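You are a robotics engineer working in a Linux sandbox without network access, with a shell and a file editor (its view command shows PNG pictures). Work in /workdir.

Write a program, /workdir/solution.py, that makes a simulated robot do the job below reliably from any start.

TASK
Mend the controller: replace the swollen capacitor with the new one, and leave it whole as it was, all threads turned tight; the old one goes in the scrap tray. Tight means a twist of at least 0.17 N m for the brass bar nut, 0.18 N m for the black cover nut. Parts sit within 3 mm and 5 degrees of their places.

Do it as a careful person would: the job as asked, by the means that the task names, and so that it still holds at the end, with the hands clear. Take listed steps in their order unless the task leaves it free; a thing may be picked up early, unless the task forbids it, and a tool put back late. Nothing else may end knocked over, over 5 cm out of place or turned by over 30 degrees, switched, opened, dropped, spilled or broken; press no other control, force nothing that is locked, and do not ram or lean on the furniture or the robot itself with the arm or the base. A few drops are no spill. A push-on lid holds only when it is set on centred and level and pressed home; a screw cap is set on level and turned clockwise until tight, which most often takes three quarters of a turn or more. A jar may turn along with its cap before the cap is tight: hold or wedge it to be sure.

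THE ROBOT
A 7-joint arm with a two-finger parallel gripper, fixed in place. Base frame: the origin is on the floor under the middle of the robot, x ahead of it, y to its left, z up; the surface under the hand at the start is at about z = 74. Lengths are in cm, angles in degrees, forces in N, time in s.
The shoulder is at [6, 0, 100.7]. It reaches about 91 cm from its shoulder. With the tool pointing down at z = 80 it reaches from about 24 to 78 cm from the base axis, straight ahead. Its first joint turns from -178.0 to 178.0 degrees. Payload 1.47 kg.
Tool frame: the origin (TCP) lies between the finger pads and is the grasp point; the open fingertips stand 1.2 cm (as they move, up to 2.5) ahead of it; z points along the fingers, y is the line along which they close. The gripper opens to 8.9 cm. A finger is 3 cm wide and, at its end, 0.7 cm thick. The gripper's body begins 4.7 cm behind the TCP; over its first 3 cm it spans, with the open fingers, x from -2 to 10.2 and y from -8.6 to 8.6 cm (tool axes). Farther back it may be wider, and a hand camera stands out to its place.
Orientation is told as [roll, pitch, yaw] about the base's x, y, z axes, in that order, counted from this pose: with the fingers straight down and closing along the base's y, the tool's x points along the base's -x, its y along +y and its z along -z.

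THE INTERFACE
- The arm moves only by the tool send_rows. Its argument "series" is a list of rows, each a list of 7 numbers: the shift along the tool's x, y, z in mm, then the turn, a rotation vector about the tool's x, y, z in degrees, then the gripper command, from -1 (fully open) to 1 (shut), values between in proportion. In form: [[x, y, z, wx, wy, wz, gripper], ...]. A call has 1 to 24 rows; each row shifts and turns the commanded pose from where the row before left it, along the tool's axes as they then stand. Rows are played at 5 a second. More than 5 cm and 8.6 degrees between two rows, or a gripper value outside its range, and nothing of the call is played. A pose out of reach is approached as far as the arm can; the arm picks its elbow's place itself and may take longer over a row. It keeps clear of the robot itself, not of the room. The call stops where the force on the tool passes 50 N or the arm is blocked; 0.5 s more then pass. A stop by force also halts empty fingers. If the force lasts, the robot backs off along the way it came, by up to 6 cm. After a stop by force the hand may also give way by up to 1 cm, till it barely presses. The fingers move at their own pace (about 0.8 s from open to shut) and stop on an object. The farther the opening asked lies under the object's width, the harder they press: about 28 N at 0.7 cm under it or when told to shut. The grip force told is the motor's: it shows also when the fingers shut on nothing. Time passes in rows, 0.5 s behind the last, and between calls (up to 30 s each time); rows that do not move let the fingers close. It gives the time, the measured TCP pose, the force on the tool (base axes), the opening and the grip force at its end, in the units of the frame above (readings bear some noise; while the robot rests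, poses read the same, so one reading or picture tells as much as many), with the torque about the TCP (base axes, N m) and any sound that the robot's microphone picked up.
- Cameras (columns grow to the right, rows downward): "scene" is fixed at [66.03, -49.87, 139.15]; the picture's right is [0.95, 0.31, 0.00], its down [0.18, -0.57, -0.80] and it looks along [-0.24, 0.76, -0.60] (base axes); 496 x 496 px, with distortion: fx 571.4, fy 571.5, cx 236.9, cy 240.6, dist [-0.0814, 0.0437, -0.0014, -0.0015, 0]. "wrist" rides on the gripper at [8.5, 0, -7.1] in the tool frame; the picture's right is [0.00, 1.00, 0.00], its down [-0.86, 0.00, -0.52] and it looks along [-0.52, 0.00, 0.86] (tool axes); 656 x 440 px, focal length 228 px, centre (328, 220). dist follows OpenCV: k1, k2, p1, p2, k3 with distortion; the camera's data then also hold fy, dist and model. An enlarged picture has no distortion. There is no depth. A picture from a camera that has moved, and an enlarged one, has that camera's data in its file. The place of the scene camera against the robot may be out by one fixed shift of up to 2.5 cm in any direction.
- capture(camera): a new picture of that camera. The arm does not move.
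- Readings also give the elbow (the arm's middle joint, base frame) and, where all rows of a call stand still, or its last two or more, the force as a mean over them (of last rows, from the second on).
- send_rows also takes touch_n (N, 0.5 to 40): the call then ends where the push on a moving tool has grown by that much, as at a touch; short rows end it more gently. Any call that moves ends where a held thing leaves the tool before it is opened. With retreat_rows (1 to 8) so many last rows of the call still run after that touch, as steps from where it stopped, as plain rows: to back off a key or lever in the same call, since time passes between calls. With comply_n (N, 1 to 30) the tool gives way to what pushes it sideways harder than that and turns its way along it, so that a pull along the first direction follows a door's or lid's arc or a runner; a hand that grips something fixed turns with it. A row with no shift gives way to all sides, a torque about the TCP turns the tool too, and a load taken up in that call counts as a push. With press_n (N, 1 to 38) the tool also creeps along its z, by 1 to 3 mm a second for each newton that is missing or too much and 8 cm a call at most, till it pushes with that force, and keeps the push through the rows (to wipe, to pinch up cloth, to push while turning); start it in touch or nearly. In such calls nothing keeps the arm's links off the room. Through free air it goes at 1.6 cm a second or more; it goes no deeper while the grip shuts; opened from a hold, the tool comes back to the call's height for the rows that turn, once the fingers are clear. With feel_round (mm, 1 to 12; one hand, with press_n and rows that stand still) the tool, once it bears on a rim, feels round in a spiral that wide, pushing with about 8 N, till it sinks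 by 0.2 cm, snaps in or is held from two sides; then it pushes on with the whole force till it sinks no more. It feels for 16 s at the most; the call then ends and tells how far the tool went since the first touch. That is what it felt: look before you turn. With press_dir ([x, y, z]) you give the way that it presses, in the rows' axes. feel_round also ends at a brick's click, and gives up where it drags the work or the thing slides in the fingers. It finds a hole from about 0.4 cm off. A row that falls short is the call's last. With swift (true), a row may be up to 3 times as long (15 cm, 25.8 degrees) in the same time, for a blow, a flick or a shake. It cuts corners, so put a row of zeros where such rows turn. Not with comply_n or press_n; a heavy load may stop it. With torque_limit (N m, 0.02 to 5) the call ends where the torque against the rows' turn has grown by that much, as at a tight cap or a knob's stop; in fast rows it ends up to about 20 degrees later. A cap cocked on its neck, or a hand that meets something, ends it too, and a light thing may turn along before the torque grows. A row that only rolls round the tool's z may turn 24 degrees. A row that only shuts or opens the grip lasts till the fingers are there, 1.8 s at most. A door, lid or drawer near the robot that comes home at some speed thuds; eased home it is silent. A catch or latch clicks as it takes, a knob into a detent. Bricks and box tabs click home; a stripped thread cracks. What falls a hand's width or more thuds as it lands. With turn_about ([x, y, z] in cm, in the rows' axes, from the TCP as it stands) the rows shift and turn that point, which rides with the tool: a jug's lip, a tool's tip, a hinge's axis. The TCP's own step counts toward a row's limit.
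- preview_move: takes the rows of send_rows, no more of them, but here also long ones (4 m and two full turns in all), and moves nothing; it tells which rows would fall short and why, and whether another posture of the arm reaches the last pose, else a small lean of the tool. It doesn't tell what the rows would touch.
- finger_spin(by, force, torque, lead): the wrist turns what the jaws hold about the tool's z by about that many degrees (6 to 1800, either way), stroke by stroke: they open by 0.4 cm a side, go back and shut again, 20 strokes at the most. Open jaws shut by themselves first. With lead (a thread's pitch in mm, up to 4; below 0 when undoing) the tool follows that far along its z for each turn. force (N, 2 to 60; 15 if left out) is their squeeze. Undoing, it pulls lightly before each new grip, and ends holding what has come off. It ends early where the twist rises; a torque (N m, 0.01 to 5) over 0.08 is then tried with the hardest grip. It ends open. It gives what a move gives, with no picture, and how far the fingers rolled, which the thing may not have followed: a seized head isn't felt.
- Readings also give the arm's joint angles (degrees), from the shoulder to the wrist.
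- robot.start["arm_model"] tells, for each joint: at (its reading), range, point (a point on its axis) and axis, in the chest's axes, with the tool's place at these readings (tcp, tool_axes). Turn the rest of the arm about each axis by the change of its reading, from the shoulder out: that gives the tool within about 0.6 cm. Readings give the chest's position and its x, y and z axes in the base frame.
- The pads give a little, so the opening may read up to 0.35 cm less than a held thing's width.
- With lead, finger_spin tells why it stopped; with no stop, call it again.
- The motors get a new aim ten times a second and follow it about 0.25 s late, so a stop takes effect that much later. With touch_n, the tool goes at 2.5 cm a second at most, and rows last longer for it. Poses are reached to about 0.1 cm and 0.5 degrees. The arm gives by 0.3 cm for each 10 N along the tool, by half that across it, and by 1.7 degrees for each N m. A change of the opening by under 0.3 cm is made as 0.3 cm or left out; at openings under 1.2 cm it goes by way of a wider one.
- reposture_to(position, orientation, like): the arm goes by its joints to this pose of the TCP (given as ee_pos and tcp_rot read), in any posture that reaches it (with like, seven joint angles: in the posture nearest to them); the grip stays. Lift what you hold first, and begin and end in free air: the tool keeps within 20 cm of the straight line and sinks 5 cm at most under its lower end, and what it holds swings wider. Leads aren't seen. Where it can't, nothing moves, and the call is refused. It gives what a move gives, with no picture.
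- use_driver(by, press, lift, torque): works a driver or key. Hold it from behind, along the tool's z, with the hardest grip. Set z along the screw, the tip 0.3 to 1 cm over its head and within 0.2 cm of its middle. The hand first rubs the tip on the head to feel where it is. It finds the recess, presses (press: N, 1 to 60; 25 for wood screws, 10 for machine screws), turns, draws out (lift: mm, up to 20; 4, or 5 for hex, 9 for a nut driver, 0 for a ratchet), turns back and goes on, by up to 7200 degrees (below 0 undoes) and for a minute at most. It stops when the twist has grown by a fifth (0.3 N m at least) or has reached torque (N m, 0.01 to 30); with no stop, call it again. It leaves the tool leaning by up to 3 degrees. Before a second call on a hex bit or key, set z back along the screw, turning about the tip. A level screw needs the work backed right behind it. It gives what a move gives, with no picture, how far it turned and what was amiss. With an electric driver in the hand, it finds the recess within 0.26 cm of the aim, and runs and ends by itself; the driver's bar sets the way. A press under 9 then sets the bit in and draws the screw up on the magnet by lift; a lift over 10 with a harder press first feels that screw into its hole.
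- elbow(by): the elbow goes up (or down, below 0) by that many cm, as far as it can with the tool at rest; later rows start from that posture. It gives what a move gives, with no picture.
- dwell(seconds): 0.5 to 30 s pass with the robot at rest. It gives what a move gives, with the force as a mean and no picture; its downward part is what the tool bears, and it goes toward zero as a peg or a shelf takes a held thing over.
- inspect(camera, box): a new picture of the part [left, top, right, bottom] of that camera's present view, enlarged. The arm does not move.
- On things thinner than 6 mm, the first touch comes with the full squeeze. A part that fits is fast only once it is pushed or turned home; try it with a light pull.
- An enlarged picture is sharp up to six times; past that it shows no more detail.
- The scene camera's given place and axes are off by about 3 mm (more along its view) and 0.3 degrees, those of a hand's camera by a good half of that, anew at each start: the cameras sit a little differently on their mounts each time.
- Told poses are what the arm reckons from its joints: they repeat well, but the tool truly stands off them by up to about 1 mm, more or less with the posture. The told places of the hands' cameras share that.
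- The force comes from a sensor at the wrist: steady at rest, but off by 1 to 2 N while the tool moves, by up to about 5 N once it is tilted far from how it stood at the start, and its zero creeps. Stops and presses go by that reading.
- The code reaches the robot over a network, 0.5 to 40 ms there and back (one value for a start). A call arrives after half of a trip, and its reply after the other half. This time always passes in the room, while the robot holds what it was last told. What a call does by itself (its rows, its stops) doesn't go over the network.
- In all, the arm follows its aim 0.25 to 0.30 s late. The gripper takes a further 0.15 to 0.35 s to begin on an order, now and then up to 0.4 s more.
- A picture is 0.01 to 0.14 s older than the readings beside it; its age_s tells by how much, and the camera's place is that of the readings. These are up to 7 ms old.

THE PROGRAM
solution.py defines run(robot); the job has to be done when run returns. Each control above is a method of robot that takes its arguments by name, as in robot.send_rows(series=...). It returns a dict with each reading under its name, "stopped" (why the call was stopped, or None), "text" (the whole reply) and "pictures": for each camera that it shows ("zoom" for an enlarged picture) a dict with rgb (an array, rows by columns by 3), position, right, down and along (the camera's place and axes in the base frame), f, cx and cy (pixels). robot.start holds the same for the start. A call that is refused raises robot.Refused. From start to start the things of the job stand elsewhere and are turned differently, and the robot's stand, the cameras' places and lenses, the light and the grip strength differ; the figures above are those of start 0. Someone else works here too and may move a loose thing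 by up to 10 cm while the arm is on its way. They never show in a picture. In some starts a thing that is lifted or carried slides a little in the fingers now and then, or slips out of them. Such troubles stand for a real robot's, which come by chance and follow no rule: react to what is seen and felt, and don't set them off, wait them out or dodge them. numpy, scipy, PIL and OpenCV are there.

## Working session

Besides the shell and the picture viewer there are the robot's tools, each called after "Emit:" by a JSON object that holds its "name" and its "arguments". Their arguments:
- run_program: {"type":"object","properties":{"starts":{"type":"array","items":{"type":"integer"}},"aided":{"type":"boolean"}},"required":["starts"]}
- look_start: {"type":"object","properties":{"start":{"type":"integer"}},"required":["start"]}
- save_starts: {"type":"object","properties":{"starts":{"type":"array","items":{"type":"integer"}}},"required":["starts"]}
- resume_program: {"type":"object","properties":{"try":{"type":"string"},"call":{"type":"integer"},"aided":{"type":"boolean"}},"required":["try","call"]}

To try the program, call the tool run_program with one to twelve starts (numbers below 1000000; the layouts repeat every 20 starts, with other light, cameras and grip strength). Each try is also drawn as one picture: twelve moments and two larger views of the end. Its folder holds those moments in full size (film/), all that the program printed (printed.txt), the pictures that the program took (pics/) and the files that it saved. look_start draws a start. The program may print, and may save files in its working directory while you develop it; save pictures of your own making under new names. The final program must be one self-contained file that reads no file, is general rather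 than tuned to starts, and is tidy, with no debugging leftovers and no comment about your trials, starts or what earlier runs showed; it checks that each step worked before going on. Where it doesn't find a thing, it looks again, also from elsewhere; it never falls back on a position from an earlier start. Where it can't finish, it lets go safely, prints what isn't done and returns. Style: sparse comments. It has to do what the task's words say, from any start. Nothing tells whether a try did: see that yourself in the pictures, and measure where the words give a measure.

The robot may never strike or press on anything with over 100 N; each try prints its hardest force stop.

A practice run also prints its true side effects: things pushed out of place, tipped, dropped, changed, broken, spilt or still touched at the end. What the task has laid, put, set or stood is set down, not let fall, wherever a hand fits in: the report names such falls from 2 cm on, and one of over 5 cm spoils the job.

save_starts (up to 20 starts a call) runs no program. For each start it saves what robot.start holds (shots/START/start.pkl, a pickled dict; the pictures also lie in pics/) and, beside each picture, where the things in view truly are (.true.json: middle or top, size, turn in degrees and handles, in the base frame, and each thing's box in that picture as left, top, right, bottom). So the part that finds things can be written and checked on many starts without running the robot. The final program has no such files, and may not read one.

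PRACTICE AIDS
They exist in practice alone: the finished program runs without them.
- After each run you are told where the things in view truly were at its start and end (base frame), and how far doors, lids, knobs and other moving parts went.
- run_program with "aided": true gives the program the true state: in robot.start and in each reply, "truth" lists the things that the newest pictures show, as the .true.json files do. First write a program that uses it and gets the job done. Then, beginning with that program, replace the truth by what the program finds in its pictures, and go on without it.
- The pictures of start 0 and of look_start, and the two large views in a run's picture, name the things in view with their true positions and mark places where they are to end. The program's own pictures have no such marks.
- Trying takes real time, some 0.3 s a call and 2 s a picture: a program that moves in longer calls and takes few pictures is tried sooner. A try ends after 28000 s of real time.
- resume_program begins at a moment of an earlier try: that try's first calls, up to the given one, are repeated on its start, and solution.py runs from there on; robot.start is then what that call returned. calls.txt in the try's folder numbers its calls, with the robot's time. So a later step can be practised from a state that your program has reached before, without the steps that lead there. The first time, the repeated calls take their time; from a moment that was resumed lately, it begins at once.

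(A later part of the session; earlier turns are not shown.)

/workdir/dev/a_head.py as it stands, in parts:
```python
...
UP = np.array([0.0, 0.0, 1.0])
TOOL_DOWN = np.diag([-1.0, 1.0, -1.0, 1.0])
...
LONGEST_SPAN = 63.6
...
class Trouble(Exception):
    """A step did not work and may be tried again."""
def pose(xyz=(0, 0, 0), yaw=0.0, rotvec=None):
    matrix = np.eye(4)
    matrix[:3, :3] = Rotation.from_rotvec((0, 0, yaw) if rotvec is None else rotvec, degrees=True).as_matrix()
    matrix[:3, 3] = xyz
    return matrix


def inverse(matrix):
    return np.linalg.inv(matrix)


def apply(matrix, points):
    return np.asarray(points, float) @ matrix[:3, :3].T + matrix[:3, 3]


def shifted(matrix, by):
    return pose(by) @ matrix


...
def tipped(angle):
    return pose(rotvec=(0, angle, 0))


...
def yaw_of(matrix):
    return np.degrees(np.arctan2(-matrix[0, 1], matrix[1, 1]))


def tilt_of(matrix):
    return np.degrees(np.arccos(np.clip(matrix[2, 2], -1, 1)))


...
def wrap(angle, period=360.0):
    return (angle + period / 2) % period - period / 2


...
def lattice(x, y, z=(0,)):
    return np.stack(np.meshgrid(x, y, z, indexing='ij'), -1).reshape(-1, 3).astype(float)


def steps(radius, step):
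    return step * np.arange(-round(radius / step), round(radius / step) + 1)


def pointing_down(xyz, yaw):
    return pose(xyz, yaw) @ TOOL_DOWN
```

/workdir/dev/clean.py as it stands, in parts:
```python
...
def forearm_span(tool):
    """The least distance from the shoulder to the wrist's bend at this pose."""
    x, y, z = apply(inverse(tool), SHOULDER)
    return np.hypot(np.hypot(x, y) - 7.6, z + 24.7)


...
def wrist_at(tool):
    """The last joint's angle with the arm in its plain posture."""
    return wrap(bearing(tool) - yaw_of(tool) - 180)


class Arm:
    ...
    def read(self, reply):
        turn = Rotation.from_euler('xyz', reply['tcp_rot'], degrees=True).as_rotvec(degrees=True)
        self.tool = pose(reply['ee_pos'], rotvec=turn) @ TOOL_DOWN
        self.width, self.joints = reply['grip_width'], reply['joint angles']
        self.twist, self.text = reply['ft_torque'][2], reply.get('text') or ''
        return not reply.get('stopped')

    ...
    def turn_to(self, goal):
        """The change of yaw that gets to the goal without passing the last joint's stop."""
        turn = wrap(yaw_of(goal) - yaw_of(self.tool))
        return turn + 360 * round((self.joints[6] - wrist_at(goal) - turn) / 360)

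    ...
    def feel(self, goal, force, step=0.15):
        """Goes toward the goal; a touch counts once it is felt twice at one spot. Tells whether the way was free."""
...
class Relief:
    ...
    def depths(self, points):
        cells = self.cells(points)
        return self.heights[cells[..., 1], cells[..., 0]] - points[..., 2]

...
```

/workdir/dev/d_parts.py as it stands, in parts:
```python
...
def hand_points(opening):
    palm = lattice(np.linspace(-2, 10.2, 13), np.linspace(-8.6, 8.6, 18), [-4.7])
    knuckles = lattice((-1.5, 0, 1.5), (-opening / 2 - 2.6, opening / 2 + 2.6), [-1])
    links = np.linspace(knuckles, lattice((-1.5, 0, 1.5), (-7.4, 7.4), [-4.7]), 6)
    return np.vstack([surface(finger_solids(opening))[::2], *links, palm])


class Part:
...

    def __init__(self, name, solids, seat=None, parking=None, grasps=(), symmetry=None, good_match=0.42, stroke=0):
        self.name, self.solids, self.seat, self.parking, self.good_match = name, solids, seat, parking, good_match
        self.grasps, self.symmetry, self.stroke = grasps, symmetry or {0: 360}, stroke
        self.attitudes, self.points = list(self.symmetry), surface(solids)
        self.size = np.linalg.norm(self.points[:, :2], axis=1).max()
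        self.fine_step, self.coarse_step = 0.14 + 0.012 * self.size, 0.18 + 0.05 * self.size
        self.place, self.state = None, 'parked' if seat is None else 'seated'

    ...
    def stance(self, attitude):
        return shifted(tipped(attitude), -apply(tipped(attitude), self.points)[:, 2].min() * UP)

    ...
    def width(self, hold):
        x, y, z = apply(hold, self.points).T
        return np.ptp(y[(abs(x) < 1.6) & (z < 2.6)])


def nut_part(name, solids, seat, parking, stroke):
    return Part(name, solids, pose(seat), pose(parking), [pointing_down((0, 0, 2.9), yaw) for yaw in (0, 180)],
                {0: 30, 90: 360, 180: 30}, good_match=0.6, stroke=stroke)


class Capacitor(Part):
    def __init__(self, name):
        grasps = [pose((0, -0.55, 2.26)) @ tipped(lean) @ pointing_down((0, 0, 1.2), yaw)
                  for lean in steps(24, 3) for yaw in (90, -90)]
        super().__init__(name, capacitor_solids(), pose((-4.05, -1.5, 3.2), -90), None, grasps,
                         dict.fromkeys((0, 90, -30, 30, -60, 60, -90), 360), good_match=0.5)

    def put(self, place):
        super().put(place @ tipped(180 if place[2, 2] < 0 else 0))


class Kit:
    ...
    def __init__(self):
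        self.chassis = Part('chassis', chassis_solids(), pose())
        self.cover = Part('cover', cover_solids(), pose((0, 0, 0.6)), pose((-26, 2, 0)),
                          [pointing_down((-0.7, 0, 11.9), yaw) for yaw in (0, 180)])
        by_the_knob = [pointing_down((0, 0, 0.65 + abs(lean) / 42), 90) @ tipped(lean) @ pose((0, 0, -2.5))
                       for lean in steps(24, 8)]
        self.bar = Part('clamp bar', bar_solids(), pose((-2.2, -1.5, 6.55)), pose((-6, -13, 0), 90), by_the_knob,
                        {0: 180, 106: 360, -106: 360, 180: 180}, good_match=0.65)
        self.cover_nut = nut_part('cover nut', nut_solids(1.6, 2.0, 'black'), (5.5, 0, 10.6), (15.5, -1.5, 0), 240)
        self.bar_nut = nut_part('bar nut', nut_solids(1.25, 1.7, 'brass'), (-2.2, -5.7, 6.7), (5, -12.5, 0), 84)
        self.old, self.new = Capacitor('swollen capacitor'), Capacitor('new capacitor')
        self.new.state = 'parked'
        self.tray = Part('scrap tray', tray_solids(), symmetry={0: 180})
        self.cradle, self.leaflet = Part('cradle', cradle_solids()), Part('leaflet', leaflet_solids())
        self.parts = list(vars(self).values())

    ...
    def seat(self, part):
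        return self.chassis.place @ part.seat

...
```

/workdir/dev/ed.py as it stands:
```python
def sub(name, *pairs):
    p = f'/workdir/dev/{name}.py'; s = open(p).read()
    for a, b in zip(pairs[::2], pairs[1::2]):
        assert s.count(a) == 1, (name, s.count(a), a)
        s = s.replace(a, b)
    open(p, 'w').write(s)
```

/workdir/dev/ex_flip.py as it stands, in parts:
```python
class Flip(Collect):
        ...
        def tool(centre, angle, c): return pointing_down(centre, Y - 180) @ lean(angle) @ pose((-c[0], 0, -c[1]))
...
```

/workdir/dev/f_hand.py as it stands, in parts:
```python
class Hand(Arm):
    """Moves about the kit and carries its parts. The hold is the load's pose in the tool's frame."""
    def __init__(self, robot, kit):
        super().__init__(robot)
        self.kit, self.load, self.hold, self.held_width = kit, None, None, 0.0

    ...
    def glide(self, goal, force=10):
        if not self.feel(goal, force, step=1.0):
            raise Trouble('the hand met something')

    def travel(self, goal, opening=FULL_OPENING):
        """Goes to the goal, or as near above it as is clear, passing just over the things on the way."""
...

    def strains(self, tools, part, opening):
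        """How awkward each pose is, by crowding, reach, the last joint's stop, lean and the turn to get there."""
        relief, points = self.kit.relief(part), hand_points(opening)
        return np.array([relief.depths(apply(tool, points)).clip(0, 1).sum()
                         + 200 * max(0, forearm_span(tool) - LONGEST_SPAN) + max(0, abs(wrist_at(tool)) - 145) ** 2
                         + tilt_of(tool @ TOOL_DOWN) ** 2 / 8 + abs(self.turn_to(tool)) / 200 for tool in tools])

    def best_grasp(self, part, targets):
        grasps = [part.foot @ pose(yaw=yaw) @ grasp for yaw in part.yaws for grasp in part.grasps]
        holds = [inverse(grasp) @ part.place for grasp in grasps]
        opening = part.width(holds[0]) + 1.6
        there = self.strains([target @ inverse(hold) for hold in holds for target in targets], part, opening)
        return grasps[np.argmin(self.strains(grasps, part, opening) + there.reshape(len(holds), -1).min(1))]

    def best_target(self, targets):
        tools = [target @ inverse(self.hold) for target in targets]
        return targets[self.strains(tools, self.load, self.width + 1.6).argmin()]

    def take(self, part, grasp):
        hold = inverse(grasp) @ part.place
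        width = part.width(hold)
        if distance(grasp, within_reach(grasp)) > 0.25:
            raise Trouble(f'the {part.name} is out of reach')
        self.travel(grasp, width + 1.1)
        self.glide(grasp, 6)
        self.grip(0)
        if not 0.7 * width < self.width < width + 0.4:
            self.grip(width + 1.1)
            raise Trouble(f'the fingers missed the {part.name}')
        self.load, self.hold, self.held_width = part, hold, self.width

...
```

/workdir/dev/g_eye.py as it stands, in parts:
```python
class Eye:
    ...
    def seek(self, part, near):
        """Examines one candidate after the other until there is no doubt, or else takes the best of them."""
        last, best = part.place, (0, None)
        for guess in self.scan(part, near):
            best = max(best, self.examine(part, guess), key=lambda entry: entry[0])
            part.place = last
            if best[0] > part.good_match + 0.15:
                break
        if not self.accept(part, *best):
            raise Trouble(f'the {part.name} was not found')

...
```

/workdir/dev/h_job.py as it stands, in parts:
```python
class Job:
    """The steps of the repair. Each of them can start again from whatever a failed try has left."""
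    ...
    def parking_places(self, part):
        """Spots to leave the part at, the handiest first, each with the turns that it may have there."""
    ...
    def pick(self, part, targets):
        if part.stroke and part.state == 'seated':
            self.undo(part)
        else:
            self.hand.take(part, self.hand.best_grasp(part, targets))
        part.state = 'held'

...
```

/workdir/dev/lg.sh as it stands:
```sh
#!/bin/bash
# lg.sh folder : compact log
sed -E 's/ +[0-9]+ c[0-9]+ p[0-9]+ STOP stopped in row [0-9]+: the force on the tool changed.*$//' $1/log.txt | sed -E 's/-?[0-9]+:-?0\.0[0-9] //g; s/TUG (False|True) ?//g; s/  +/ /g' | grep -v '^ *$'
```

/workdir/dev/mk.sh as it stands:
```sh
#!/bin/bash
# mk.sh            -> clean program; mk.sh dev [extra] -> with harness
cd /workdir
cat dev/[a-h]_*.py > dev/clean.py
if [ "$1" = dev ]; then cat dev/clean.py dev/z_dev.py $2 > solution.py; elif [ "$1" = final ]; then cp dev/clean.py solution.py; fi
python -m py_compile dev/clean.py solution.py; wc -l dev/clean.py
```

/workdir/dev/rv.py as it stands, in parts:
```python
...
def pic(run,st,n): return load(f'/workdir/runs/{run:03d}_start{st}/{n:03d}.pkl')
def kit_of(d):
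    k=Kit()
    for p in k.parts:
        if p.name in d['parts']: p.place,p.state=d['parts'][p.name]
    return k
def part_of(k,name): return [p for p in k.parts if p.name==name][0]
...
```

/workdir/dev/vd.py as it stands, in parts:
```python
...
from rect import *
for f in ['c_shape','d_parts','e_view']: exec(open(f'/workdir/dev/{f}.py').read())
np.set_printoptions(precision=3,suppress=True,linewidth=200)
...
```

Emit:
{"name": "run_program", "arguments": {"starts": [101,102,103,106,109,104,107,112], "aided": true}}

```text
start 101: the program ran to its end; ended at 2104 s after 1276 calls; force stops 0; side effects: none; picture: runs/026_start101/film.png
truly, at the start (base frame, cm): new capacitor middle [59.6, 29.4, 77.5], turned 51.0 degrees; controller cover middle [38.8, 40.4, 81.1], turned -39.0 degrees; black cover nut middle [43.1, 36.9, 85.5], turned -39.0 degrees; scrap tray top [51.3, 16.8, 75.3], turned -39.0 degrees; scrap tray middle [51.3, 16.8, 76.6], turned -39.0 degrees
truly, at the end (base frame, cm): controller cover middle [38.9, 40.5, 81.1], turned -39.0 degrees; black cover nut middle [43.1, 37.0, 85.5], turned 70.0 degrees; swollen capacitor middle [52.5, 16.0, 77.6], turned 51.0 degrees; scrap tray top [51.3, 16.8, 75.3], turned -39.0 degrees; controller chassis middle [38.9, 40.4, 80.1], turned -39.0 degrees; scrap tray middle [51.3, 16.8, 76.6], turned -39.0 degrees; blue kit board middle [36.1, 38.7, 76.0], turned -39.0 degrees; controller leaflet middle [55.4, 62.5, 87.3], turned -40.0 degrees
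While taking off the cover: the cover slipped out.
While taking off the cover: the cover slipped out.
While taking off the clamp bar: the clamp bar slipped out.
While fitting the bar nut: the bar nut slipped out.
While fitting the cover nut: the cover nut slipped out.
The controller is mended.
time 2104.0 calls 1276 cpu 337

start 102: the program ran to its end; ended at 1739 s after 870 calls; force stops 0; side effects: none; picture: runs/026_start102/film.png
truly, at the start (base frame, cm): new capacitor middle [56.8, -33.2, 77.5], turned 7.0 degrees; controller cover middle [49.6, -10.8, 81.1], turned -83.0 degrees; black cover nut middle [50.2, -16.3, 85.5], turned -83.0 degrees; scrap tray top [42.0, -36.4, 75.3], turned -83.0 degrees; scrap tray middle [42.0, -36.4, 76.6], turned -83.0 degrees; blue kit board middle [46.5, -10.2, 76.0], turned -83.0 degrees; controller chassis middle [49.6, -10.8, 80.1], turned -83.0 degrees
truly, at the end (base frame, cm): new capacitor middle [59.1, -25.6, 77.1], turned 61.0 degrees; red clamp bar middle [35.8, -6.3, 75.9], turned -173.0 degrees; controller cover middle [48.6, 15.3, 80.5], turned -83.0 degrees; brass bar nut middle [37.8, -17.2, 75.7], turned 32.0 degrees; black cover nut middle [49.8, -26.4, 75.9], turned 21.0 degrees; swollen capacitor middle [42.7, -36.7, 77.6], turned 7.0 degrees; scrap tray top [42.0, -36.4, 75.3], turned -83.0 degrees; controller leaflet middle [78.0, -11.2, 87.3], turned -82.0 degrees; controller chassis middle [49.6, -10.8, 80.1], turned -83.0 degrees; scrap tray middle [42.0, -36.4, 76.6], turned -83.0 degrees; blue kit board middle [46.5, -10.1, 76.0], turned -83.0 degrees
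While taking off the cover nut: the cover nut slipped out.
While taking off the bar nut: the bar nut slipped out.
While scrapping the swollen capacitor: the swollen capacitor slipped out.
While fitting the new capacitor: the new capacitor slipped out.
While fitting the new capacitor: the hand met something.
While fitting the new capacitor: the hand met something.
While fitting the new capacitor: the hand met something.
While fitting the new capacitor: the hand met something.
Not done: fitting the new capacitor, fitting the clamp bar, fitting the bar nut, fitting the cover, fitting the cover nut.
time 1739.3 calls 870 cpu 455

start 103: the program ran to its end; ended at 1546 s after 870 calls; force stops 0; side effects: none; picture: runs/026_start103/film.png
truly, at the start (base frame, cm): new capacitor middle [64.7, 23.0, 77.5], turned 42.0 degrees; controller cover middle [45.9, 37.2, 81.1], turned -48.0 degrees; black cover nut middle [49.6, 33.1, 85.5], turned -48.0 degrees; scrap tray top [54.5, 11.9, 75.3], turned -48.0 degrees; controller chassis middle [45.9, 37.2, 80.1], turned -48.0 degrees; blue kit board middle [43.0, 35.9, 76.0], turned -48.0 degrees; scrap tray middle [54.5, 11.9, 76.6], turned -48.0 degrees; controller leaflet middle [66.2, 49.3, 87.3], turned -47.0 degrees
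truly, at the end (base frame, cm): new capacitor middle [42.6, 38.8, 78.1], turned 42.0 degrees; red clamp bar middle [37.8, 37.6, 77.4], turned 123.0 degrees; controller cover middle [30.1, 58.0, 80.5], turned -48.0 degrees; brass bar nut middle [40.0, 25.2, 75.7], turned 164.0 degrees; black cover nut middle [55.1, 24.7, 75.9], turned 107.0 degrees; swollen capacitor middle [55.6, 11.0, 77.6], turned 42.0 degrees; scrap tray top [54.5, 11.9, 75.3], turned -48.0 degrees; controller chassis middle [46.0, 37.2, 80.1], turned -48.0 degrees; blue kit board middle [43.0, 35.9, 76.0], turned -48.0 degrees; controller leaflet middle [66.2, 49.3, 87.3], turned -47.0 degrees; scrap tray middle [54.5, 11.9, 76.6], turned -48.0 degrees
While taking off the cover: the cover slipped out.
While taking off the bar nut: the bar nut slipped out.
While fitting the new capacitor: the new capacitor slipped out.
While fitting the clamp bar: the clamp bar slipped out.
While fitting the clamp bar: the hand met something.
While fitting the clamp bar: the hand met something.
While fitting the clamp bar: the hand met something.
While fitting the clamp bar: the hand met something.
Not done: fitting the clamp bar, fitting the bar nut, fitting the cover, fitting the cover nut.
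time 1545.5 calls 870 cpu 307

start 106: the program ran to its end; ended at 830 s after 479 calls; force stops 1, the hardest at 50 N; side effects: none; picture: runs/026_start106/film.png
truly, at the start (base frame, cm): new capacitor middle [65.2, 9.4, 77.5], turned 42.0 degrees; controller cover middle [46.5, 23.7, 81.1], turned -48.0 degrees; black cover nut middle [50.1, 19.6, 85.5], turned -48.0 degrees; scrap tray top [54.9, -1.6, 75.3], turned -48.0 degrees; scrap tray middle [54.9, -1.6, 76.6], turned -48.0 degrees; blue kit board middle [43.6, 22.5, 76.0], turned -48.0 degrees; controller chassis middle [46.5, 23.7, 80.1], turned -48.0 degrees
truly, at the end (base frame, cm): new capacitor middle [65.2, 9.4, 77.5], turned 42.0 degrees; red clamp bar middle [38.8, 23.6, 77.4], turned 119.0 degrees; controller cover middle [30.8, 44.4, 80.5], turned -49.0 degrees; brass bar nut middle [40.6, 11.5, 75.7], turned -15.0 degrees; black cover nut middle [55.8, 11.0, 75.9], turned 108.0 degrees; swollen capacitor middle [43.1, 25.2, 78.1], turned 42.0 degrees; scrap tray top [54.9, -1.6, 75.3], turned -48.0 degrees; controller chassis middle [46.5, 23.7, 80.1], turned -48.0 degrees; blue kit board middle [43.6, 22.4, 76.0], turned -48.0 degrees; controller leaflet middle [68.6, 38.8, 87.3], turned -48.0 degrees; scrap tray middle [54.9, -1.6, 76.6], turned -48.0 degrees
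While taking off the cover: the cover slipped out.
While taking off the clamp bar: the clamp bar slipped out.
While taking off the clamp bar: the hand met something.
While taking off the clamp bar: the hand met something.
While taking off the clamp bar: the hand met something.
While taking off the clamp bar: the hand met something.
Not done: taking off the clamp bar, scrapping the swollen capacitor, fitting the new capacitor, fitting the clamp bar, fitting the bar nut, fitting the cover, fitting the cover nut.
time 829.8 calls 479 cpu 132

start 109: the program ran to its end; ended at 2328 s after 1409 calls; force stops 0; side effects: none; picture: runs/026_start109/film.png
truly, at the start (base frame, cm): new capacitor middle [57.8, 29.1, 77.5], turned 51.0 degrees; controller cover middle [37.0, 40.1, 81.1], turned -39.0 degrees; black cover nut middle [41.3, 36.7, 85.5], turned -39.0 degrees; scrap tray top [49.5, 16.6, 75.3], turned -39.0 degrees; blue kit board middle [34.4, 38.4, 76.0], turned -39.0 degrees; controller chassis middle [37.0, 40.1, 80.1], turned -39.0 degrees
truly, at the end (base frame, cm): controller cover middle [36.9, 40.1, 81.1], turned -39.0 degrees; black cover nut middle [41.2, 36.6, 85.5], turned -108.0 degrees; swollen capacitor middle [49.9, 16.1, 77.6], turned 51.0 degrees; scrap tray top [49.5, 16.5, 75.3], turned -39.0 degrees; controller chassis middle [36.9, 40.1, 80.1], turned -39.0 degrees; scrap tray middle [49.5, 16.5, 76.6], turned -39.0 degrees; blue kit board middle [34.3, 38.4, 76.0], turned -39.0 degrees; controller leaflet middle [46.4, 63.8, 87.3], turned -39.0 degrees
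While taking off the cover nut: the cover nut slipped out.
While fitting the new capacitor: the new capacitor slipped out.
While fitting the new capacitor: the hand met something.
While fitting the clamp bar: the clamp bar slipped out.
While fitting the bar nut: the bar nut slipped out.
While fitting the cover: the cover slipped out.
The controller is mended.
time 2328.4 calls 1409 cpu 415

start 104: the program ran to its end; ended at 2479 s after 1320 calls; force stops 0; side effects: none; picture: runs/026_start104/film.png
truly, at the start (base frame, cm): new capacitor middle [64.6, 17.5, 77.5], turned 50.0 degrees; controller cover middle [44.1, 29.1, 81.1], turned -40.0 degrees; black cover nut middle [48.3, 25.5, 85.5], turned -40.0 degrees; scrap tray top [55.9, 5.2, 75.3], turned -40.0 degrees; scrap tray middle [55.9, 5.2, 76.6], turned -40.0 degrees
truly, at the end (base frame, cm): new capacitor middle [40.4, 30.3, 78.1], turned 49.0 degrees; red clamp bar middle [41.4, 29.5, 81.4], turned -41.0 degrees; controller cover middle [25.3, 48.1, 80.5], turned -41.0 degrees; brass bar nut middle [38.1, 19.3, 76.1], turned -41.0 degrees; black cover nut middle [54.1, 19.2, 75.9], turned 142.0 degrees; swollen capacitor middle [56.3, 5.0, 77.6], turned 49.0 degrees; scrap tray top [55.9, 5.2, 75.3], turned -40.0 degrees; controller chassis middle [44.1, 29.2, 80.1], turned -41.0 degrees; blue kit board middle [41.4, 27.5, 76.0], turned -40.0 degrees; scrap tray middle [55.9, 5.2, 76.6], turned -40.0 degrees
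While taking off the cover nut: the cover nut slipped out.
While taking off the cover: the cover slipped out.
While taking off the clamp bar: the clamp bar slipped out.
While scrapping the swollen capacitor: the swollen capacitor slipped out.
While scrapping the swollen capacitor: the hand met something.
While fitting the bar nut: the bar nut slipped out.
While fitting the bar nut: the hand met something.
While fitting the bar nut: the hand met something.
While fitting the bar nut: the hand met something.
While fitting the bar nut: the fingers missed the bar nut.
Not done: fitting the bar nut, fitting the cover, fitting the cover nut.
time 2478.5 calls 1320 cpu 609

start 107: the program ran to its end; ended at 388 s after 199 calls; force stops 0; side effects: none; picture: runs/026_start107/film.png
truly, at the start (base frame, cm): new capacitor middle [76.2, 17.3, 77.5], turned 47.0 degrees; controller cover middle [56.3, 29.9, 81.1], turned -43.0 degrees; black cover nut middle [60.3, 26.2, 85.5], turned -43.0 degrees; scrap tray top [66.9, 5.5, 75.3], turned -43.0 degrees; blue kit board middle [53.5, 28.4, 76.0], turned -43.0 degrees
truly, at the end (base frame, cm): new capacitor middle [76.2, 17.3, 77.5], turned 47.0 degrees; controller cover middle [56.3, 29.9, 81.1], turned -43.0 degrees; black cover nut middle [64.7, 24.3, 85.7], turned -117.0 degrees; scrap tray top [66.9, 5.5, 75.3], turned -43.0 degrees; scrap tray middle [66.9, 5.5, 76.6], turned -43.0 degrees; controller chassis middle [56.3, 29.9, 80.1], turned -43.0 degrees; blue kit board middle [53.5, 28.4, 76.0], turned -43.0 degrees; controller leaflet middle [74.1, 51.5, 87.3], turned -45.0 degrees
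While taking off the cover nut: the cover nut slipped out.
While taking off the cover nut: the cover nut is out of reach.
While taking off the cover nut: the cover nut is out of reach.
While taking off the cover nut: the cover nut is out of reach.
While taking off the cover nut: the cover nut is out of reach.
Not done: taking off the cover nut, taking off the cover, taking off the bar nut, taking off the clamp bar, scrapping the swollen capacitor, fitting the new capacitor, fitting the clamp bar, fitting the bar nut, fitting the cover, fitting the cover nut.
time 388.0 calls 199 cpu 109

start 112: the program ran to its end; ended at 1883 s after 1164 calls; force stops 0; side effects: none; picture: runs/026_start112/film.png
truly, at the start (base frame, cm): new capacitor middle [76.6, 19.1, 77.5], turned 44.0 degrees; controller cover middle [57.4, 32.7, 81.1], turned -46.0 degrees; black cover nut middle [61.2, 28.7, 85.5], turned -46.0 degrees; scrap tray top [66.7, 7.7, 75.3], turned -46.0 degrees; blue kit board middle [54.5, 31.3, 76.0], turned -46.0 degrees; controller chassis middle [57.4, 32.7, 80.1], turned -46.0 degrees; scrap tray middle [66.7, 7.7, 76.6], turned -46.0 degrees
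truly, at the end (base frame, cm): controller cover middle [57.3, 32.7, 81.1], turned -46.0 degrees; black cover nut middle [61.1, 28.7, 85.5], turned -77.0 degrees; swollen capacitor middle [67.1, 7.4, 77.6], turned 44.0 degrees; scrap tray top [66.7, 7.7, 75.3], turned -46.0 degrees; controller chassis middle [57.3, 32.6, 80.1], turned -46.0 degrees; scrap tray middle [66.7, 7.7, 76.6], turned -46.0 degrees; blue kit board middle [54.5, 31.4, 76.0], turned -46.0 degrees; controller leaflet middle [76.9, 51.1, 87.3], turned -45.0 degrees
While fitting the new capacitor: the new capacitor slipped out.
While fitting the clamp bar: the clamp bar slipped out.
While fitting the bar nut: the bar nut slipped out.
The controller is mended.
time 1883.2 calls 1164 cpu 290
```

```bash
cd /workdir && for s in 102 103 106 109 104 107; do echo "## $s"; dev/lg.sh runs/026_start$s | grep -v -E "candidates|chassis True" | grep -B2 -E "TROUBLE.*(met some|missed|reach)|STOP" | cut -c1-200 | head -$([ $s = 104 ] && echo 22 || echo 7); done
```

```text
## 102
 1413 c768 p142 accept new capacitor True 0.83 att 60 at [15.8 7.71 2.1 ] yaw 144.0 tilt 120 | err [ 0.03 -0.08 -0.1 ] dyaw -0.3 ttilt 90 
 1441 c773 p143 accept new capacitor True 0.80 att 60 at [15.79 7.73 2.1 ] yaw 143.9 tilt 60 | err [ 0.02 -0.06 -0.1 ] dyaw -0.4 ttilt 90 
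 1463 c778 p143 TROUBLE the hand met something < fit put_aside carry pick take glide
--
 1501 c798 p148 accept new capacitor True 0.83 att 60 at [15.8 7.71 2.11] yaw 144.0 tilt 56 | err [ 0.03 -0.08 -0.09] dyaw -0.3 ttilt 90 
 1529 c803 p149 accept new capacitor True 0.81 att 60 at [15.77 7.75 2.11] yaw 144.0 tilt 60 | err [ 0.01 -0.04 -0.09] dyaw -0.3 ttilt 90 
 1551 c808 p149 TROUBLE the hand met something < fit put_aside carry pick take glide
## 103
 1350 c778 p135 accept clamp bar True 0.92 att 180 at [-5.63 -5.79 2.47] yaw 167.6 tilt 148 | err [ 0.08 0.08 -0.03] dyaw -3.7 ttilt 148 
 1367 c782 p136 accept clamp bar True 0.99 att 180 at [-5.63 -5.78 2.47] yaw 167.6 tilt 148 | err [ 0.08 0.09 -0.03] dyaw -3.7 ttilt 148 
 1377 c787 p136 TROUBLE the hand met something < fit put_aside carry pick take glide
--
 1402 c805 p141 accept clamp bar True 0.92 att 180 at [-5.64 -5.77 2.47] yaw 167.6 tilt 148 | err [ 0.07 0.1 -0.03] dyaw -3.7 ttilt 148 
 1419 c809 p142 accept clamp bar True 0.99 att 180 at [-5.65 -5.79 2.47] yaw 167.7 tilt 148 | err [ 0.06 0.08 -0.03] dyaw -3.6 ttilt 148 
 1430 c814 p142 TROUBLE the hand met something < fit put_aside carry pick take glide
## 106
 631 c388 p52 accept clamp bar True 0.93 att 180 at [-5.08 -5.65 2.22] yaw -16.5 tilt 148 | err [ 0.1 0.04 -0.28] dyaw -4.7 ttilt 148 
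 648 c392 p53 accept clamp bar True 0.99 att 180 at [-5.09 -5.67 2.22] yaw -16.5 tilt 148 | err [ 0.09 0.02 -0.28] dyaw -4.7 ttilt 148 
 658 c396 p53 STOP stopped in row 5: the force on the tool passed its limit at 50 N (the readings are from after the stop); the commanded pose is now the measured one [-1.8, 0.4, 1.5]
 659 c397 p53 TROUBLE the hand met something < attempt put_aside carry pick take glide
--
 684 c415 p58 accept clamp bar True 0.92 att 180 at [-5.07 -5.63 2.22] yaw 163.5 tilt 148 | err [ 0.11 0.06 -0.28] dyaw -4.7 ttilt 148 
 701 c419 p59 accept clamp bar True 0.99 att 180 at [-5.09 -5.68 2.22] yaw 163.5 tilt 148 | err [ 0.09 0.01 -0.28] dyaw -4.7 ttilt 148 
## 109
 772 c472 p67 accept new capacitor True 0.89 att 0 at [14.24 -5.45 3.37] yaw 160.6 tilt 158 | err [-0.38 -1.08 -0.33] dyaw -4.0 ttilt 72 
 799 c476 p68 accept new capacitor True 0.91 att 0 at [14.2 -5.5 3.37] yaw 160.6 tilt 22 | err [-0.42 -1.13 -0.33] dyaw -4.0 ttilt 72 
 812 c481 p68 TROUBLE the hand met something < fit put_aside carry pick take glide
## 104
 968 c542 p94 accept swollen capacitor True 0.72 att 30 at [ 2.59 -6.05 3.84] yaw 73.0 tilt 155 | err [-1.13 0.41 -0.26] dyaw -12.3 ttilt 83 
 996 c546 p95 accept swollen capacitor True 0.74 att 30 at [ 2.61 -6.07 3.84] yaw 72.5 tilt 25 | err [-1.1 0.39 -0.26] dyaw -12.8 ttilt 83 
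 1006 c551 p95 TROUBLE the hand met something < attempt scrap pick take glide
--
 1368 c752 p140 accept bar nut True 0.75 att 90 at [ 2.49 -11.39 1.1 ] yaw -90.8 tilt 90 | err [ 0.03 0.06 -0.2 ] dyaw -0.1 ttilt 90 
 1385 c756 p141 accept bar nut True 0.76 att 90 at [ 2.47 -11.39 1.1 ] yaw -90.4 tilt 90 | err [ 0.02 0.07 -0.2 ] dyaw 0.3 ttilt 90 
 1397 c762 p141 TROUBLE the hand met something < put_aside turn_nut_over carry pick take glide
--
 1817 c975 p201 accept bar nut True 0.74 att 90 at [ 2.47 -11.4 1.11] yaw -91.3 tilt 90 | err [-0.06 -0.01 -0.19] dyaw -0.6 ttilt 90 
 1837 c980 p202 accept bar nut True 0.78 att 90 at [ 2.47 -11.38 1.11] yaw -90.9 tilt 90 | err [-0.06 0.01 -0.19] dyaw -0.2 ttilt 90 
 1855 c988 p202 TROUBLE the hand met something < put_aside turn_nut_over carry pick take glide
--
 2000 c1065 p224 accept bar nut True 0.76 att 90 at [ 1.88 -11.37 1.07] yaw -91.6 tilt 89 | err [-0.02 0.04 -0.13] dyaw -0.9 ttilt 90 
 2017 c1069 p225 accept bar nut True 0.77 att 90 at [ 1.86 -11.35 1.07] yaw -89.6 tilt 89 | err [-0.04 0.05 -0.13] dyaw 1.2 ttilt 90 
 2027 c1074 p225 TROUBLE the hand met something < put_aside turn_nut_over carry pick take glide
--
 2441 c1308 p289 accept bar nut True 0.74 att 0 at [ 1.87 -11.39 1.09] yaw 89.0 tilt 89 | err [-0.02 0.01 -0.11] dyaw -0.3 ttilt 90 
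 2455 c1312 p290 accept bar nut True 0.75 att 0 at [ 1.85 -11.38 1.09] yaw 89.5 tilt 89 | err [-0.04 0.02 -0.11] dyaw 0.2 ttilt 90 
 2468 c1318 p290 TROUBLE the fingers missed the bar nut < attempt fit put_aside carry pick take
## 107
 249 c141 p27 accept cover nut True 0.87 att 0 at [10.02 1.64 10.74] yaw 64.5 tilt 35 | err [ 0.02 0.02 -0.06] dyaw -41.8 ttilt 35 
 269 c144 p28 accept cover nut True 0.83 att 0 at [ 9.99 1.63 10.74] yaw 68.6 tilt 35 | err [-0.01 0.02 -0.06] dyaw -37.6 ttilt 35 
 269 c144 p28 TROUBLE the cover nut is out of reach < attempt put_aside carry pick take
--
 286 c159 p33 accept cover nut True 0.87 att 0 at [10.02 1.63 10.69] yaw 65.1 tilt 35 | err [ 0.02 0.01 -0.11] dyaw -41.1 ttilt 35 
 305 c162 p34 accept cover nut True 0.84 att 0 at [10. 1.62 10.69] yaw 69.2 tilt 35 | err [ 0. 0.01 -0.11] dyaw -37.0 ttilt 35 
 305 c162 p34 TROUBLE the cover nut is out of reach < attempt put_aside carry pick take
```

```bash
cd /workdir && cat > /tmp/e8.py <<'EOF'
exec(open('dev/ed.py').read())
s=open('dev/d_parts.py').read()
a=s.index("def nut_part"); b=s.index("class Capacitor")
s=s[:a]+'''class Nut(Part):
    def __init__(self, name, solids, seat, parking, stroke):
        grasps = [pointing_down((0, 0, 2.9), yaw) for yaw in (0, 90, 180, 270)]
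        super().__init__(name, solids, pose(seat), pose(parking), grasps, {0: 30, 90: 360, 180: 30}, good_match=0.6)
        self.stroke = stroke

    def put(self, place):
        super().put(place @ pose(yaw=np.degrees(np.arctan2(-place[2, 1], -place[2, 0]))))


'''+s[b:]
s=s.replace('nut_part(','Nut(')
open('dev/d_parts.py','w').write(s)
sub('d_parts', "good_match=0.42, stroke=0):", "good_match=0.42):", "self.grasps, self.symmetry, self.stroke = grasps, symmetry or {0: 360}, stroke", "self.grasps, self.symmetry = grasps, symmetry or {0: 360}",
'''        by_the_knob = [pointing_down((0, 0, 0.65 + abs(lean) / 42), 90) @ tipped(lean) @ pose((0, 0, -2.5))
                       for lean in steps(24, 8)]
''', '', ''' by_the_knob,
                        {0''', '''
                        [pointing_down((0, 0, 3.15), yaw) for yaw in (90, -90)],
                        {0''',
'''        return np.ptp(y[(abs(x) < 1.6) & (z < 2.6)])
''', '''        return 2 * abs(y[(abs(x) < 1.6) & (z < 2.6)]).max(initial=0)
''')
s=open('dev/f_hand.py').read()
a=s.index("    def strains"); b=s.index("    def best_target")
s=s[:a]+'''    def strains(self, tools, part, opening):
        """How awkward each pose is, by crowding, reach, the last joint's stop, lean and the turn to get there."""
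        relief, points = self.kit.relief(part), hand_points(opening)
        return np.array([150 * relief.depths(apply(tool, points)).max().clip(-0.1, 2)
                         + 200 * max(0, forearm_span(tool) - LONGEST_SPAN) + max(0, abs(wrist_at(tool)) - 145) ** 2
                         + tilt_of(tool @ TOOL_DOWN) ** 2 / 20 + abs(self.turn_to(tool)) / 200 for tool in tools])

    def best_grasp(self, part, targets):
        """The grasp that suits both ends of the way. A stray part may be taken off its middle, higher or aslant."""
        changes = lattice(steps(0.5, 0.25) * min(part.size, 5), (0, 0.3, 0.6), steps(30, 15))
        grasps, costs = [], []
        for slide, rise, lean in changes if part.state == 'astray' else [(0, 0, 0)]:
            change = pose((slide, 0, 2.5 - rise - abs(lean) / 42)) @ tipped(lean) @ pose((0, 0, -2.5))
            for grasp in [part.foot @ pose(yaw=yaw) @ usual @ change for yaw in part.yaws for usual in part.grasps]:
                grasps.append(grasp)
                costs.append(8 * abs(slide) + 30 * rise + 1000 * (part.width(inverse(grasp) @ part.place) < 1)
                             + 100 * sum(np.linalg.norm((grasp - failed) * (4, 4, 4, 1)) < 1 for failed in self.failures))
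        opening = part.width(inverse(part.foot @ part.grasps[0]) @ part.place) + 1.4
        costs += self.strains(grasps, part, opening)
        best = np.argsort(costs)[:500]
        there = [target @ inverse(part.place) @ grasps[index] for index in best for target in targets]
        return grasps[best[np.argmin(costs[best] + self.strains(there, part, opening).reshape(len(best), -1).min(1))]]

'''+s[b:]
open('dev/f_hand.py','w').write(s)
sub('f_hand', "self.kit, self.load, self.hold, self.held_width = kit, None, None, 0.0", "self.kit, self.failures = kit, []\n        self.load, self.hold, self.held_width = None, None, 0.0",
 "self.width + 1.6).argmin()", "self.width + 1.4).argmin()",
 '''        self.travel(grasp, width + 1.1)
        self.glide(grasp, 6)
''', '''        self.travel(grasp, width + 1.1)
        if not self.feel(grasp, 5, step=0.3):
            self.failures.append(grasp)
            raise Trouble(f'the fingers met something on their way to the {part.name}')
''')
for f in 'g_eye','h_job':
    s=open(f'dev/{f}.py').read().replace('part.stroke','isinstance(part, Nut)'); open(f'dev/{f}.py','w').write(s)
sub('g_eye', "part.good_match + 0.15", "part.good_match + 0.12")
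EOF
python /tmp/e8.py; dev/mk.sh; cat > dev/gb.py <<'EOF'
exec(open('/workdir/dev/xb.py').read())
def fake(run,st,n,name):
    d=pic(run,st,n); k=kit_of(d); p=part_of(k,name); p.put(p.place)
    j=Job.__new__(Job); j.kit=k; h=j.hand=Hand.__new__(Hand); h.kit=k; h.tool=d['tool']; h.joints=[0]*6+[wrist_at(h.tool)]; h.failures=[]
    class O:
        frames=lambda s,P: np.ones(len(P),bool); coloured=lambda s,c,P: np.ones(len(P),bool)
    j.overviews=[O()]
    return j,k,p,h
def tell(k,p,tool,w):
    c=k.chassis.place; P=apply(tool,hand_points(w+1.1)); D=k.relief(p).depths(P); i=D.argmax()
    return f'{apply(inverse(c),tool[:3,3])} yaw {wrap(yaw_of(tool)-yaw_of(c)):.0f} tilt {tilt_of(tool@TOOL_DOWN):.0f} pen {D[i]:.2f} at {hand_points(w+1.1)[i].round(1)} reach {forearm_span(tool)-LONGEST_SPAN:.1f} j7 {wrist_at(tool):.0f}'
def plan(j,k,p,h,targets=None):
    targets=targets or j.parking_places(p)[0]; t=time.process_time(); g=h.best_grasp(p,targets); t=time.process_time()-t
    h.hold=inverse(g)@p.place; h.load=p; h.width=w=p.width(h.hold); T=h.best_target(targets)@inverse(h.hold); h.load=None
    print(p.name,p.state,f'w {w:.2f} hold',h.hold[:3,3],f'{t:.0f}s\n   ',tell(k,p,g,w),'\n   ',tell(k,p,T,w))
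def trayt(k): return [k.tray.place@pose((0,0,.4),y)@k.old.stance(k.old.attitude) for y in (-90,90)]
EOF
cat > /tmp/t8.py <<'EOF'
exec(open('/workdir/dev/gb.py').read())
for c in [(26,102,143,'new capacitor'),(26,103,136,'clamp bar'),(26,106,53,'clamp bar'),(26,109,68,'new capacitor'),(26,104,95,'swollen capacitor'),(26,104,141,'bar nut'),(26,107,28,'cover nut')]:
    j,k,p,h=fake(*c); plan(j,k,p,h,trayt(k) if p is k.old else None)
print('NOMINAL')
for st in 112,101:
    log=open(f'/workdir/runs/026_start{st}/log.txt').read()
    for n,name in re.findall(r'p(\d+) take (.*?) w ',log):
        j,k,p,h=fake(26,st,int(n),name)
        if p.state=='astray' or (isinstance(p,Nut) and p.state=='seated'): continue
        plan(j,k,p,h,trayt(k) if p is k.old else None if p.state=='seated' else [shifted(k.seat(p),.65*UP*isinstance(p,Nut))@pose(yaw=y) for y in p.yaws])
    break
EOF
OMP_NUM_THREADS=1 python /tmp/t8.py
```

```text
1143 dev/clean.py
new capacitor astray w 4.52 hold [-0.55 -0.    1.2 ] 1s
    [16.22  8.82  3.26] yaw -126 tilt 15 pen 14.43 at [ 8.2 -8.6 -4.7] reach -10.4 j7 4 
    [22.01  4.83  3.65] yaw 0 tilt 15 pen 0.43 at [ 1.6 -2.9  1.9] reach -5.7 j7 -129
clamp bar astray w 2.20 hold [1.3  0.   2.52] 0s
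    [-5.76 -7.76  4.5 ] yaw -99 tilt 18 pen -0.09 at [-0.5  1.6  2.2] reach -30.9 j7 18 
    [ -6.6  -13.     3.72] yaw -180 tilt 15 pen -0.79 at [ 3.1 -7.6 -4.7] reach -29.5 j7 101
clamp bar astray w 2.20 hold [2.58 0.   2.49] 0s
    [-5.57 -8.79  3.87] yaw -102 tilt 18 pen 0.20 at [0.8 1.6 2.2] reach -40.7 j7 6 
    [ -7.85 -13.     4.02] yaw 180 tilt 15 pen -1.49 at [ 1.6 -1.7  2.2] reach -37.2 j7 87
new capacitor astray w 4.51 hold [0.43 0.   1.41] 1s
    [14.06 -5.32  4.92] yaw -112 tilt 9 pen -0.01 at [-1.2  2.8  1.9] reach -24.9 j7 6 
    [22.6   4.47  4.11] yaw -0 tilt 15 pen -0.56 at [10.2  8.6 -4.7] reach -12.6 j7 -111
swollen capacitor astray w 4.52 hold [0.55 0.   1.8 ] 1s
    [ 3.36 -6.51  5.78] yaw -16 tilt 11 pen -1.06 at [-1.   7.6 -4.7] reach -31.3 j7 -92 
    [ 25.13 -10.65   4.38] yaw 0 tilt 0 pen 0.81 at [-1.3 -2.9  1.9] reach -20.5 j7 -134
bar nut astray w 1.70 hold [-0.   -0.    1.65] 0s
    [  2.49 -11.39   2.75] yaw 179 tilt 0 pen -0.51 at [-1.3 -1.5  2.2] reach -33.5 j7 71 
    [  5.  -12.5   2.9] yaw -90 tilt 0 pen -0.10 at [10.2 -7.6 -4.7] reach -33.6 j7 -24
cover nut astray w 3.20 hold [-0.7   0.    2.92] 1s
    [10.21  2.57 13.59] yaw -101 tilt 5 pen -1.77 at [ 1.6 -2.2  2.1] reach -3.2 j7 -13 
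    [16.24 -1.92  3.88] yaw -30 tilt 30 pen 0.05 at [ 0.   4.8 -0.9] reach -6.5 j7 -91
NOMINAL
cover seated w 1.40 hold [-0.7 -0.  11.9] 0s
    [-0.7 -0.  12.5] yaw 0 tilt 0 pen -2.75 at [ 1.3 -1.2  2.2] reach -9.2 j7 -101 
    [-26.7   2.   11.9] yaw 0 tilt 0 pen -9.65 at [-1.3 -1.3  2.2] reach -6.6 j7 -76
clamp bar seated w 1.20 hold [-0.    0.    2.15] 0s
    [-2.2 -1.5  8.7] yaw -90 tilt 0 pen -0.99 at [-1.3 -1.2  2.2] reach -11.7 j7 -10 
    [ -6.   -13.     3.15] yaw -180 tilt 0 pen -0.90 at [-1.3 -1.2  2.2] reach -24.2 j7 83
swollen capacitor seated w 4.52 hold [-0.55  0.    1.2 ] 0s
    [-4.6 -1.5  4.4] yaw 0 tilt 0 pen -1.40 at [ 1.5  5.4 -1. ] reach -12.5 j7 -97 
    [ 23.98 -10.63   3.72] yaw -0 tilt 0 pen 1.41 at [-1.3 -2.9  1.9] reach -10.3 j7 -126
new capacitor parked w 4.52 hold [-0.55  0.    1.2 ] 0s
    [22.01  4.32  3.68] yaw -0 tilt 6 pen -1.41 at [-1.6 -3.5  1.9] reach -1.0 j7 -118 
    [-4.6  -1.63  4.39] yaw 0 tilt 6 pen -0.46 at [-1.7  4.4 -1.1] reach -15.2 j7 -97
new capacitor parked w 4.52 hold [ 0.55 -0.    1.2 ] 0s
    [21.87  4.29  3.65] yaw -180 tilt 6 pen 1.56 at [-1.6  3.2  1.9] reach -1.1 j7 62 
    [-4.6  -1.63  4.39] yaw -180 tilt 6 pen 0.42 at [ 1.7  4.  -1.1] reach -15.2 j7 83
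clamp bar parked w 1.20 hold [-0.    0.    2.15] 0s
    [ -6.04 -12.97   3.15] yaw 180 tilt 0 pen -0.90 at [-1.3 -1.2  2.2] reach -24.1 j7 83 
    [-2.2 -1.5  8.7] yaw -90 tilt 0 pen -0.99 at [-1.3 -1.2  2.2] reach -11.7 j7 -10
clamp bar parked w 1.20 hold [0.   0.   2.15] 0s
    [ -5.42 -11.24   3.08] yaw -165 tilt 0 pen -0.83 at [-1.3 -1.2  2.2] reach -22.3 j7 67 
    [-2.2 -1.5  8.7] yaw -90 tilt 0 pen -0.99 at [-1.3 -1.2  2.2] reach -11.7 j7 -10
bar nut parked w 2.50 hold [-0.    0.    2.05] 0s
    [  4.89 -12.38   2.9 ] yaw -7 tilt 0 pen -0.10 at [ 8.2  8.6 -4.7] reach -21.0 j7 -103 
    [-2.2 -5.7  9.4] yaw -60 tilt 0 pen -1.38 at [1.3 1.9 2.2] reach -15.7 j7 -40
bar nut parked w 2.50 hold [0.   0.   2.05] 0s
    [  4.97 -12.49   2.74] yaw 8 tilt 0 pen -0.56 at [-1.3 -1.9  2.2] reach -21.1 j7 -118 
    [-2.2 -5.7  9.4] yaw -60 tilt 0 pen -1.38 at [1.3 1.9 2.2] reach -15.7 j7 -40
cover parked w 1.40 hold [-0.7  0.  11.9] 0s
    [-26.79   2.36  11.9 ] yaw 0 tilt 0 pen -9.65 at [-1.3 -1.3  2.2] reach -6.5 j7 -77 
    [-0.7  0.  12.5] yaw 0 tilt 0 pen -2.75 at [ 1.3 -1.2  2.2] reach -9.4 j7 -101
cover nut parked w 3.20 hold [0.  0.  1.9] 0s
    [15.59 -1.35  2.9 ] yaw -174 tilt 0 pen -0.61 at [ 1.7  4.8 -0.9] reach -6.8 j7 59 
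    [ 5.5   0.   13.15] yaw 0 tilt 0 pen -1.45 at [-1.3 -2.2  2.1] reach -7.8 j7 -106
```

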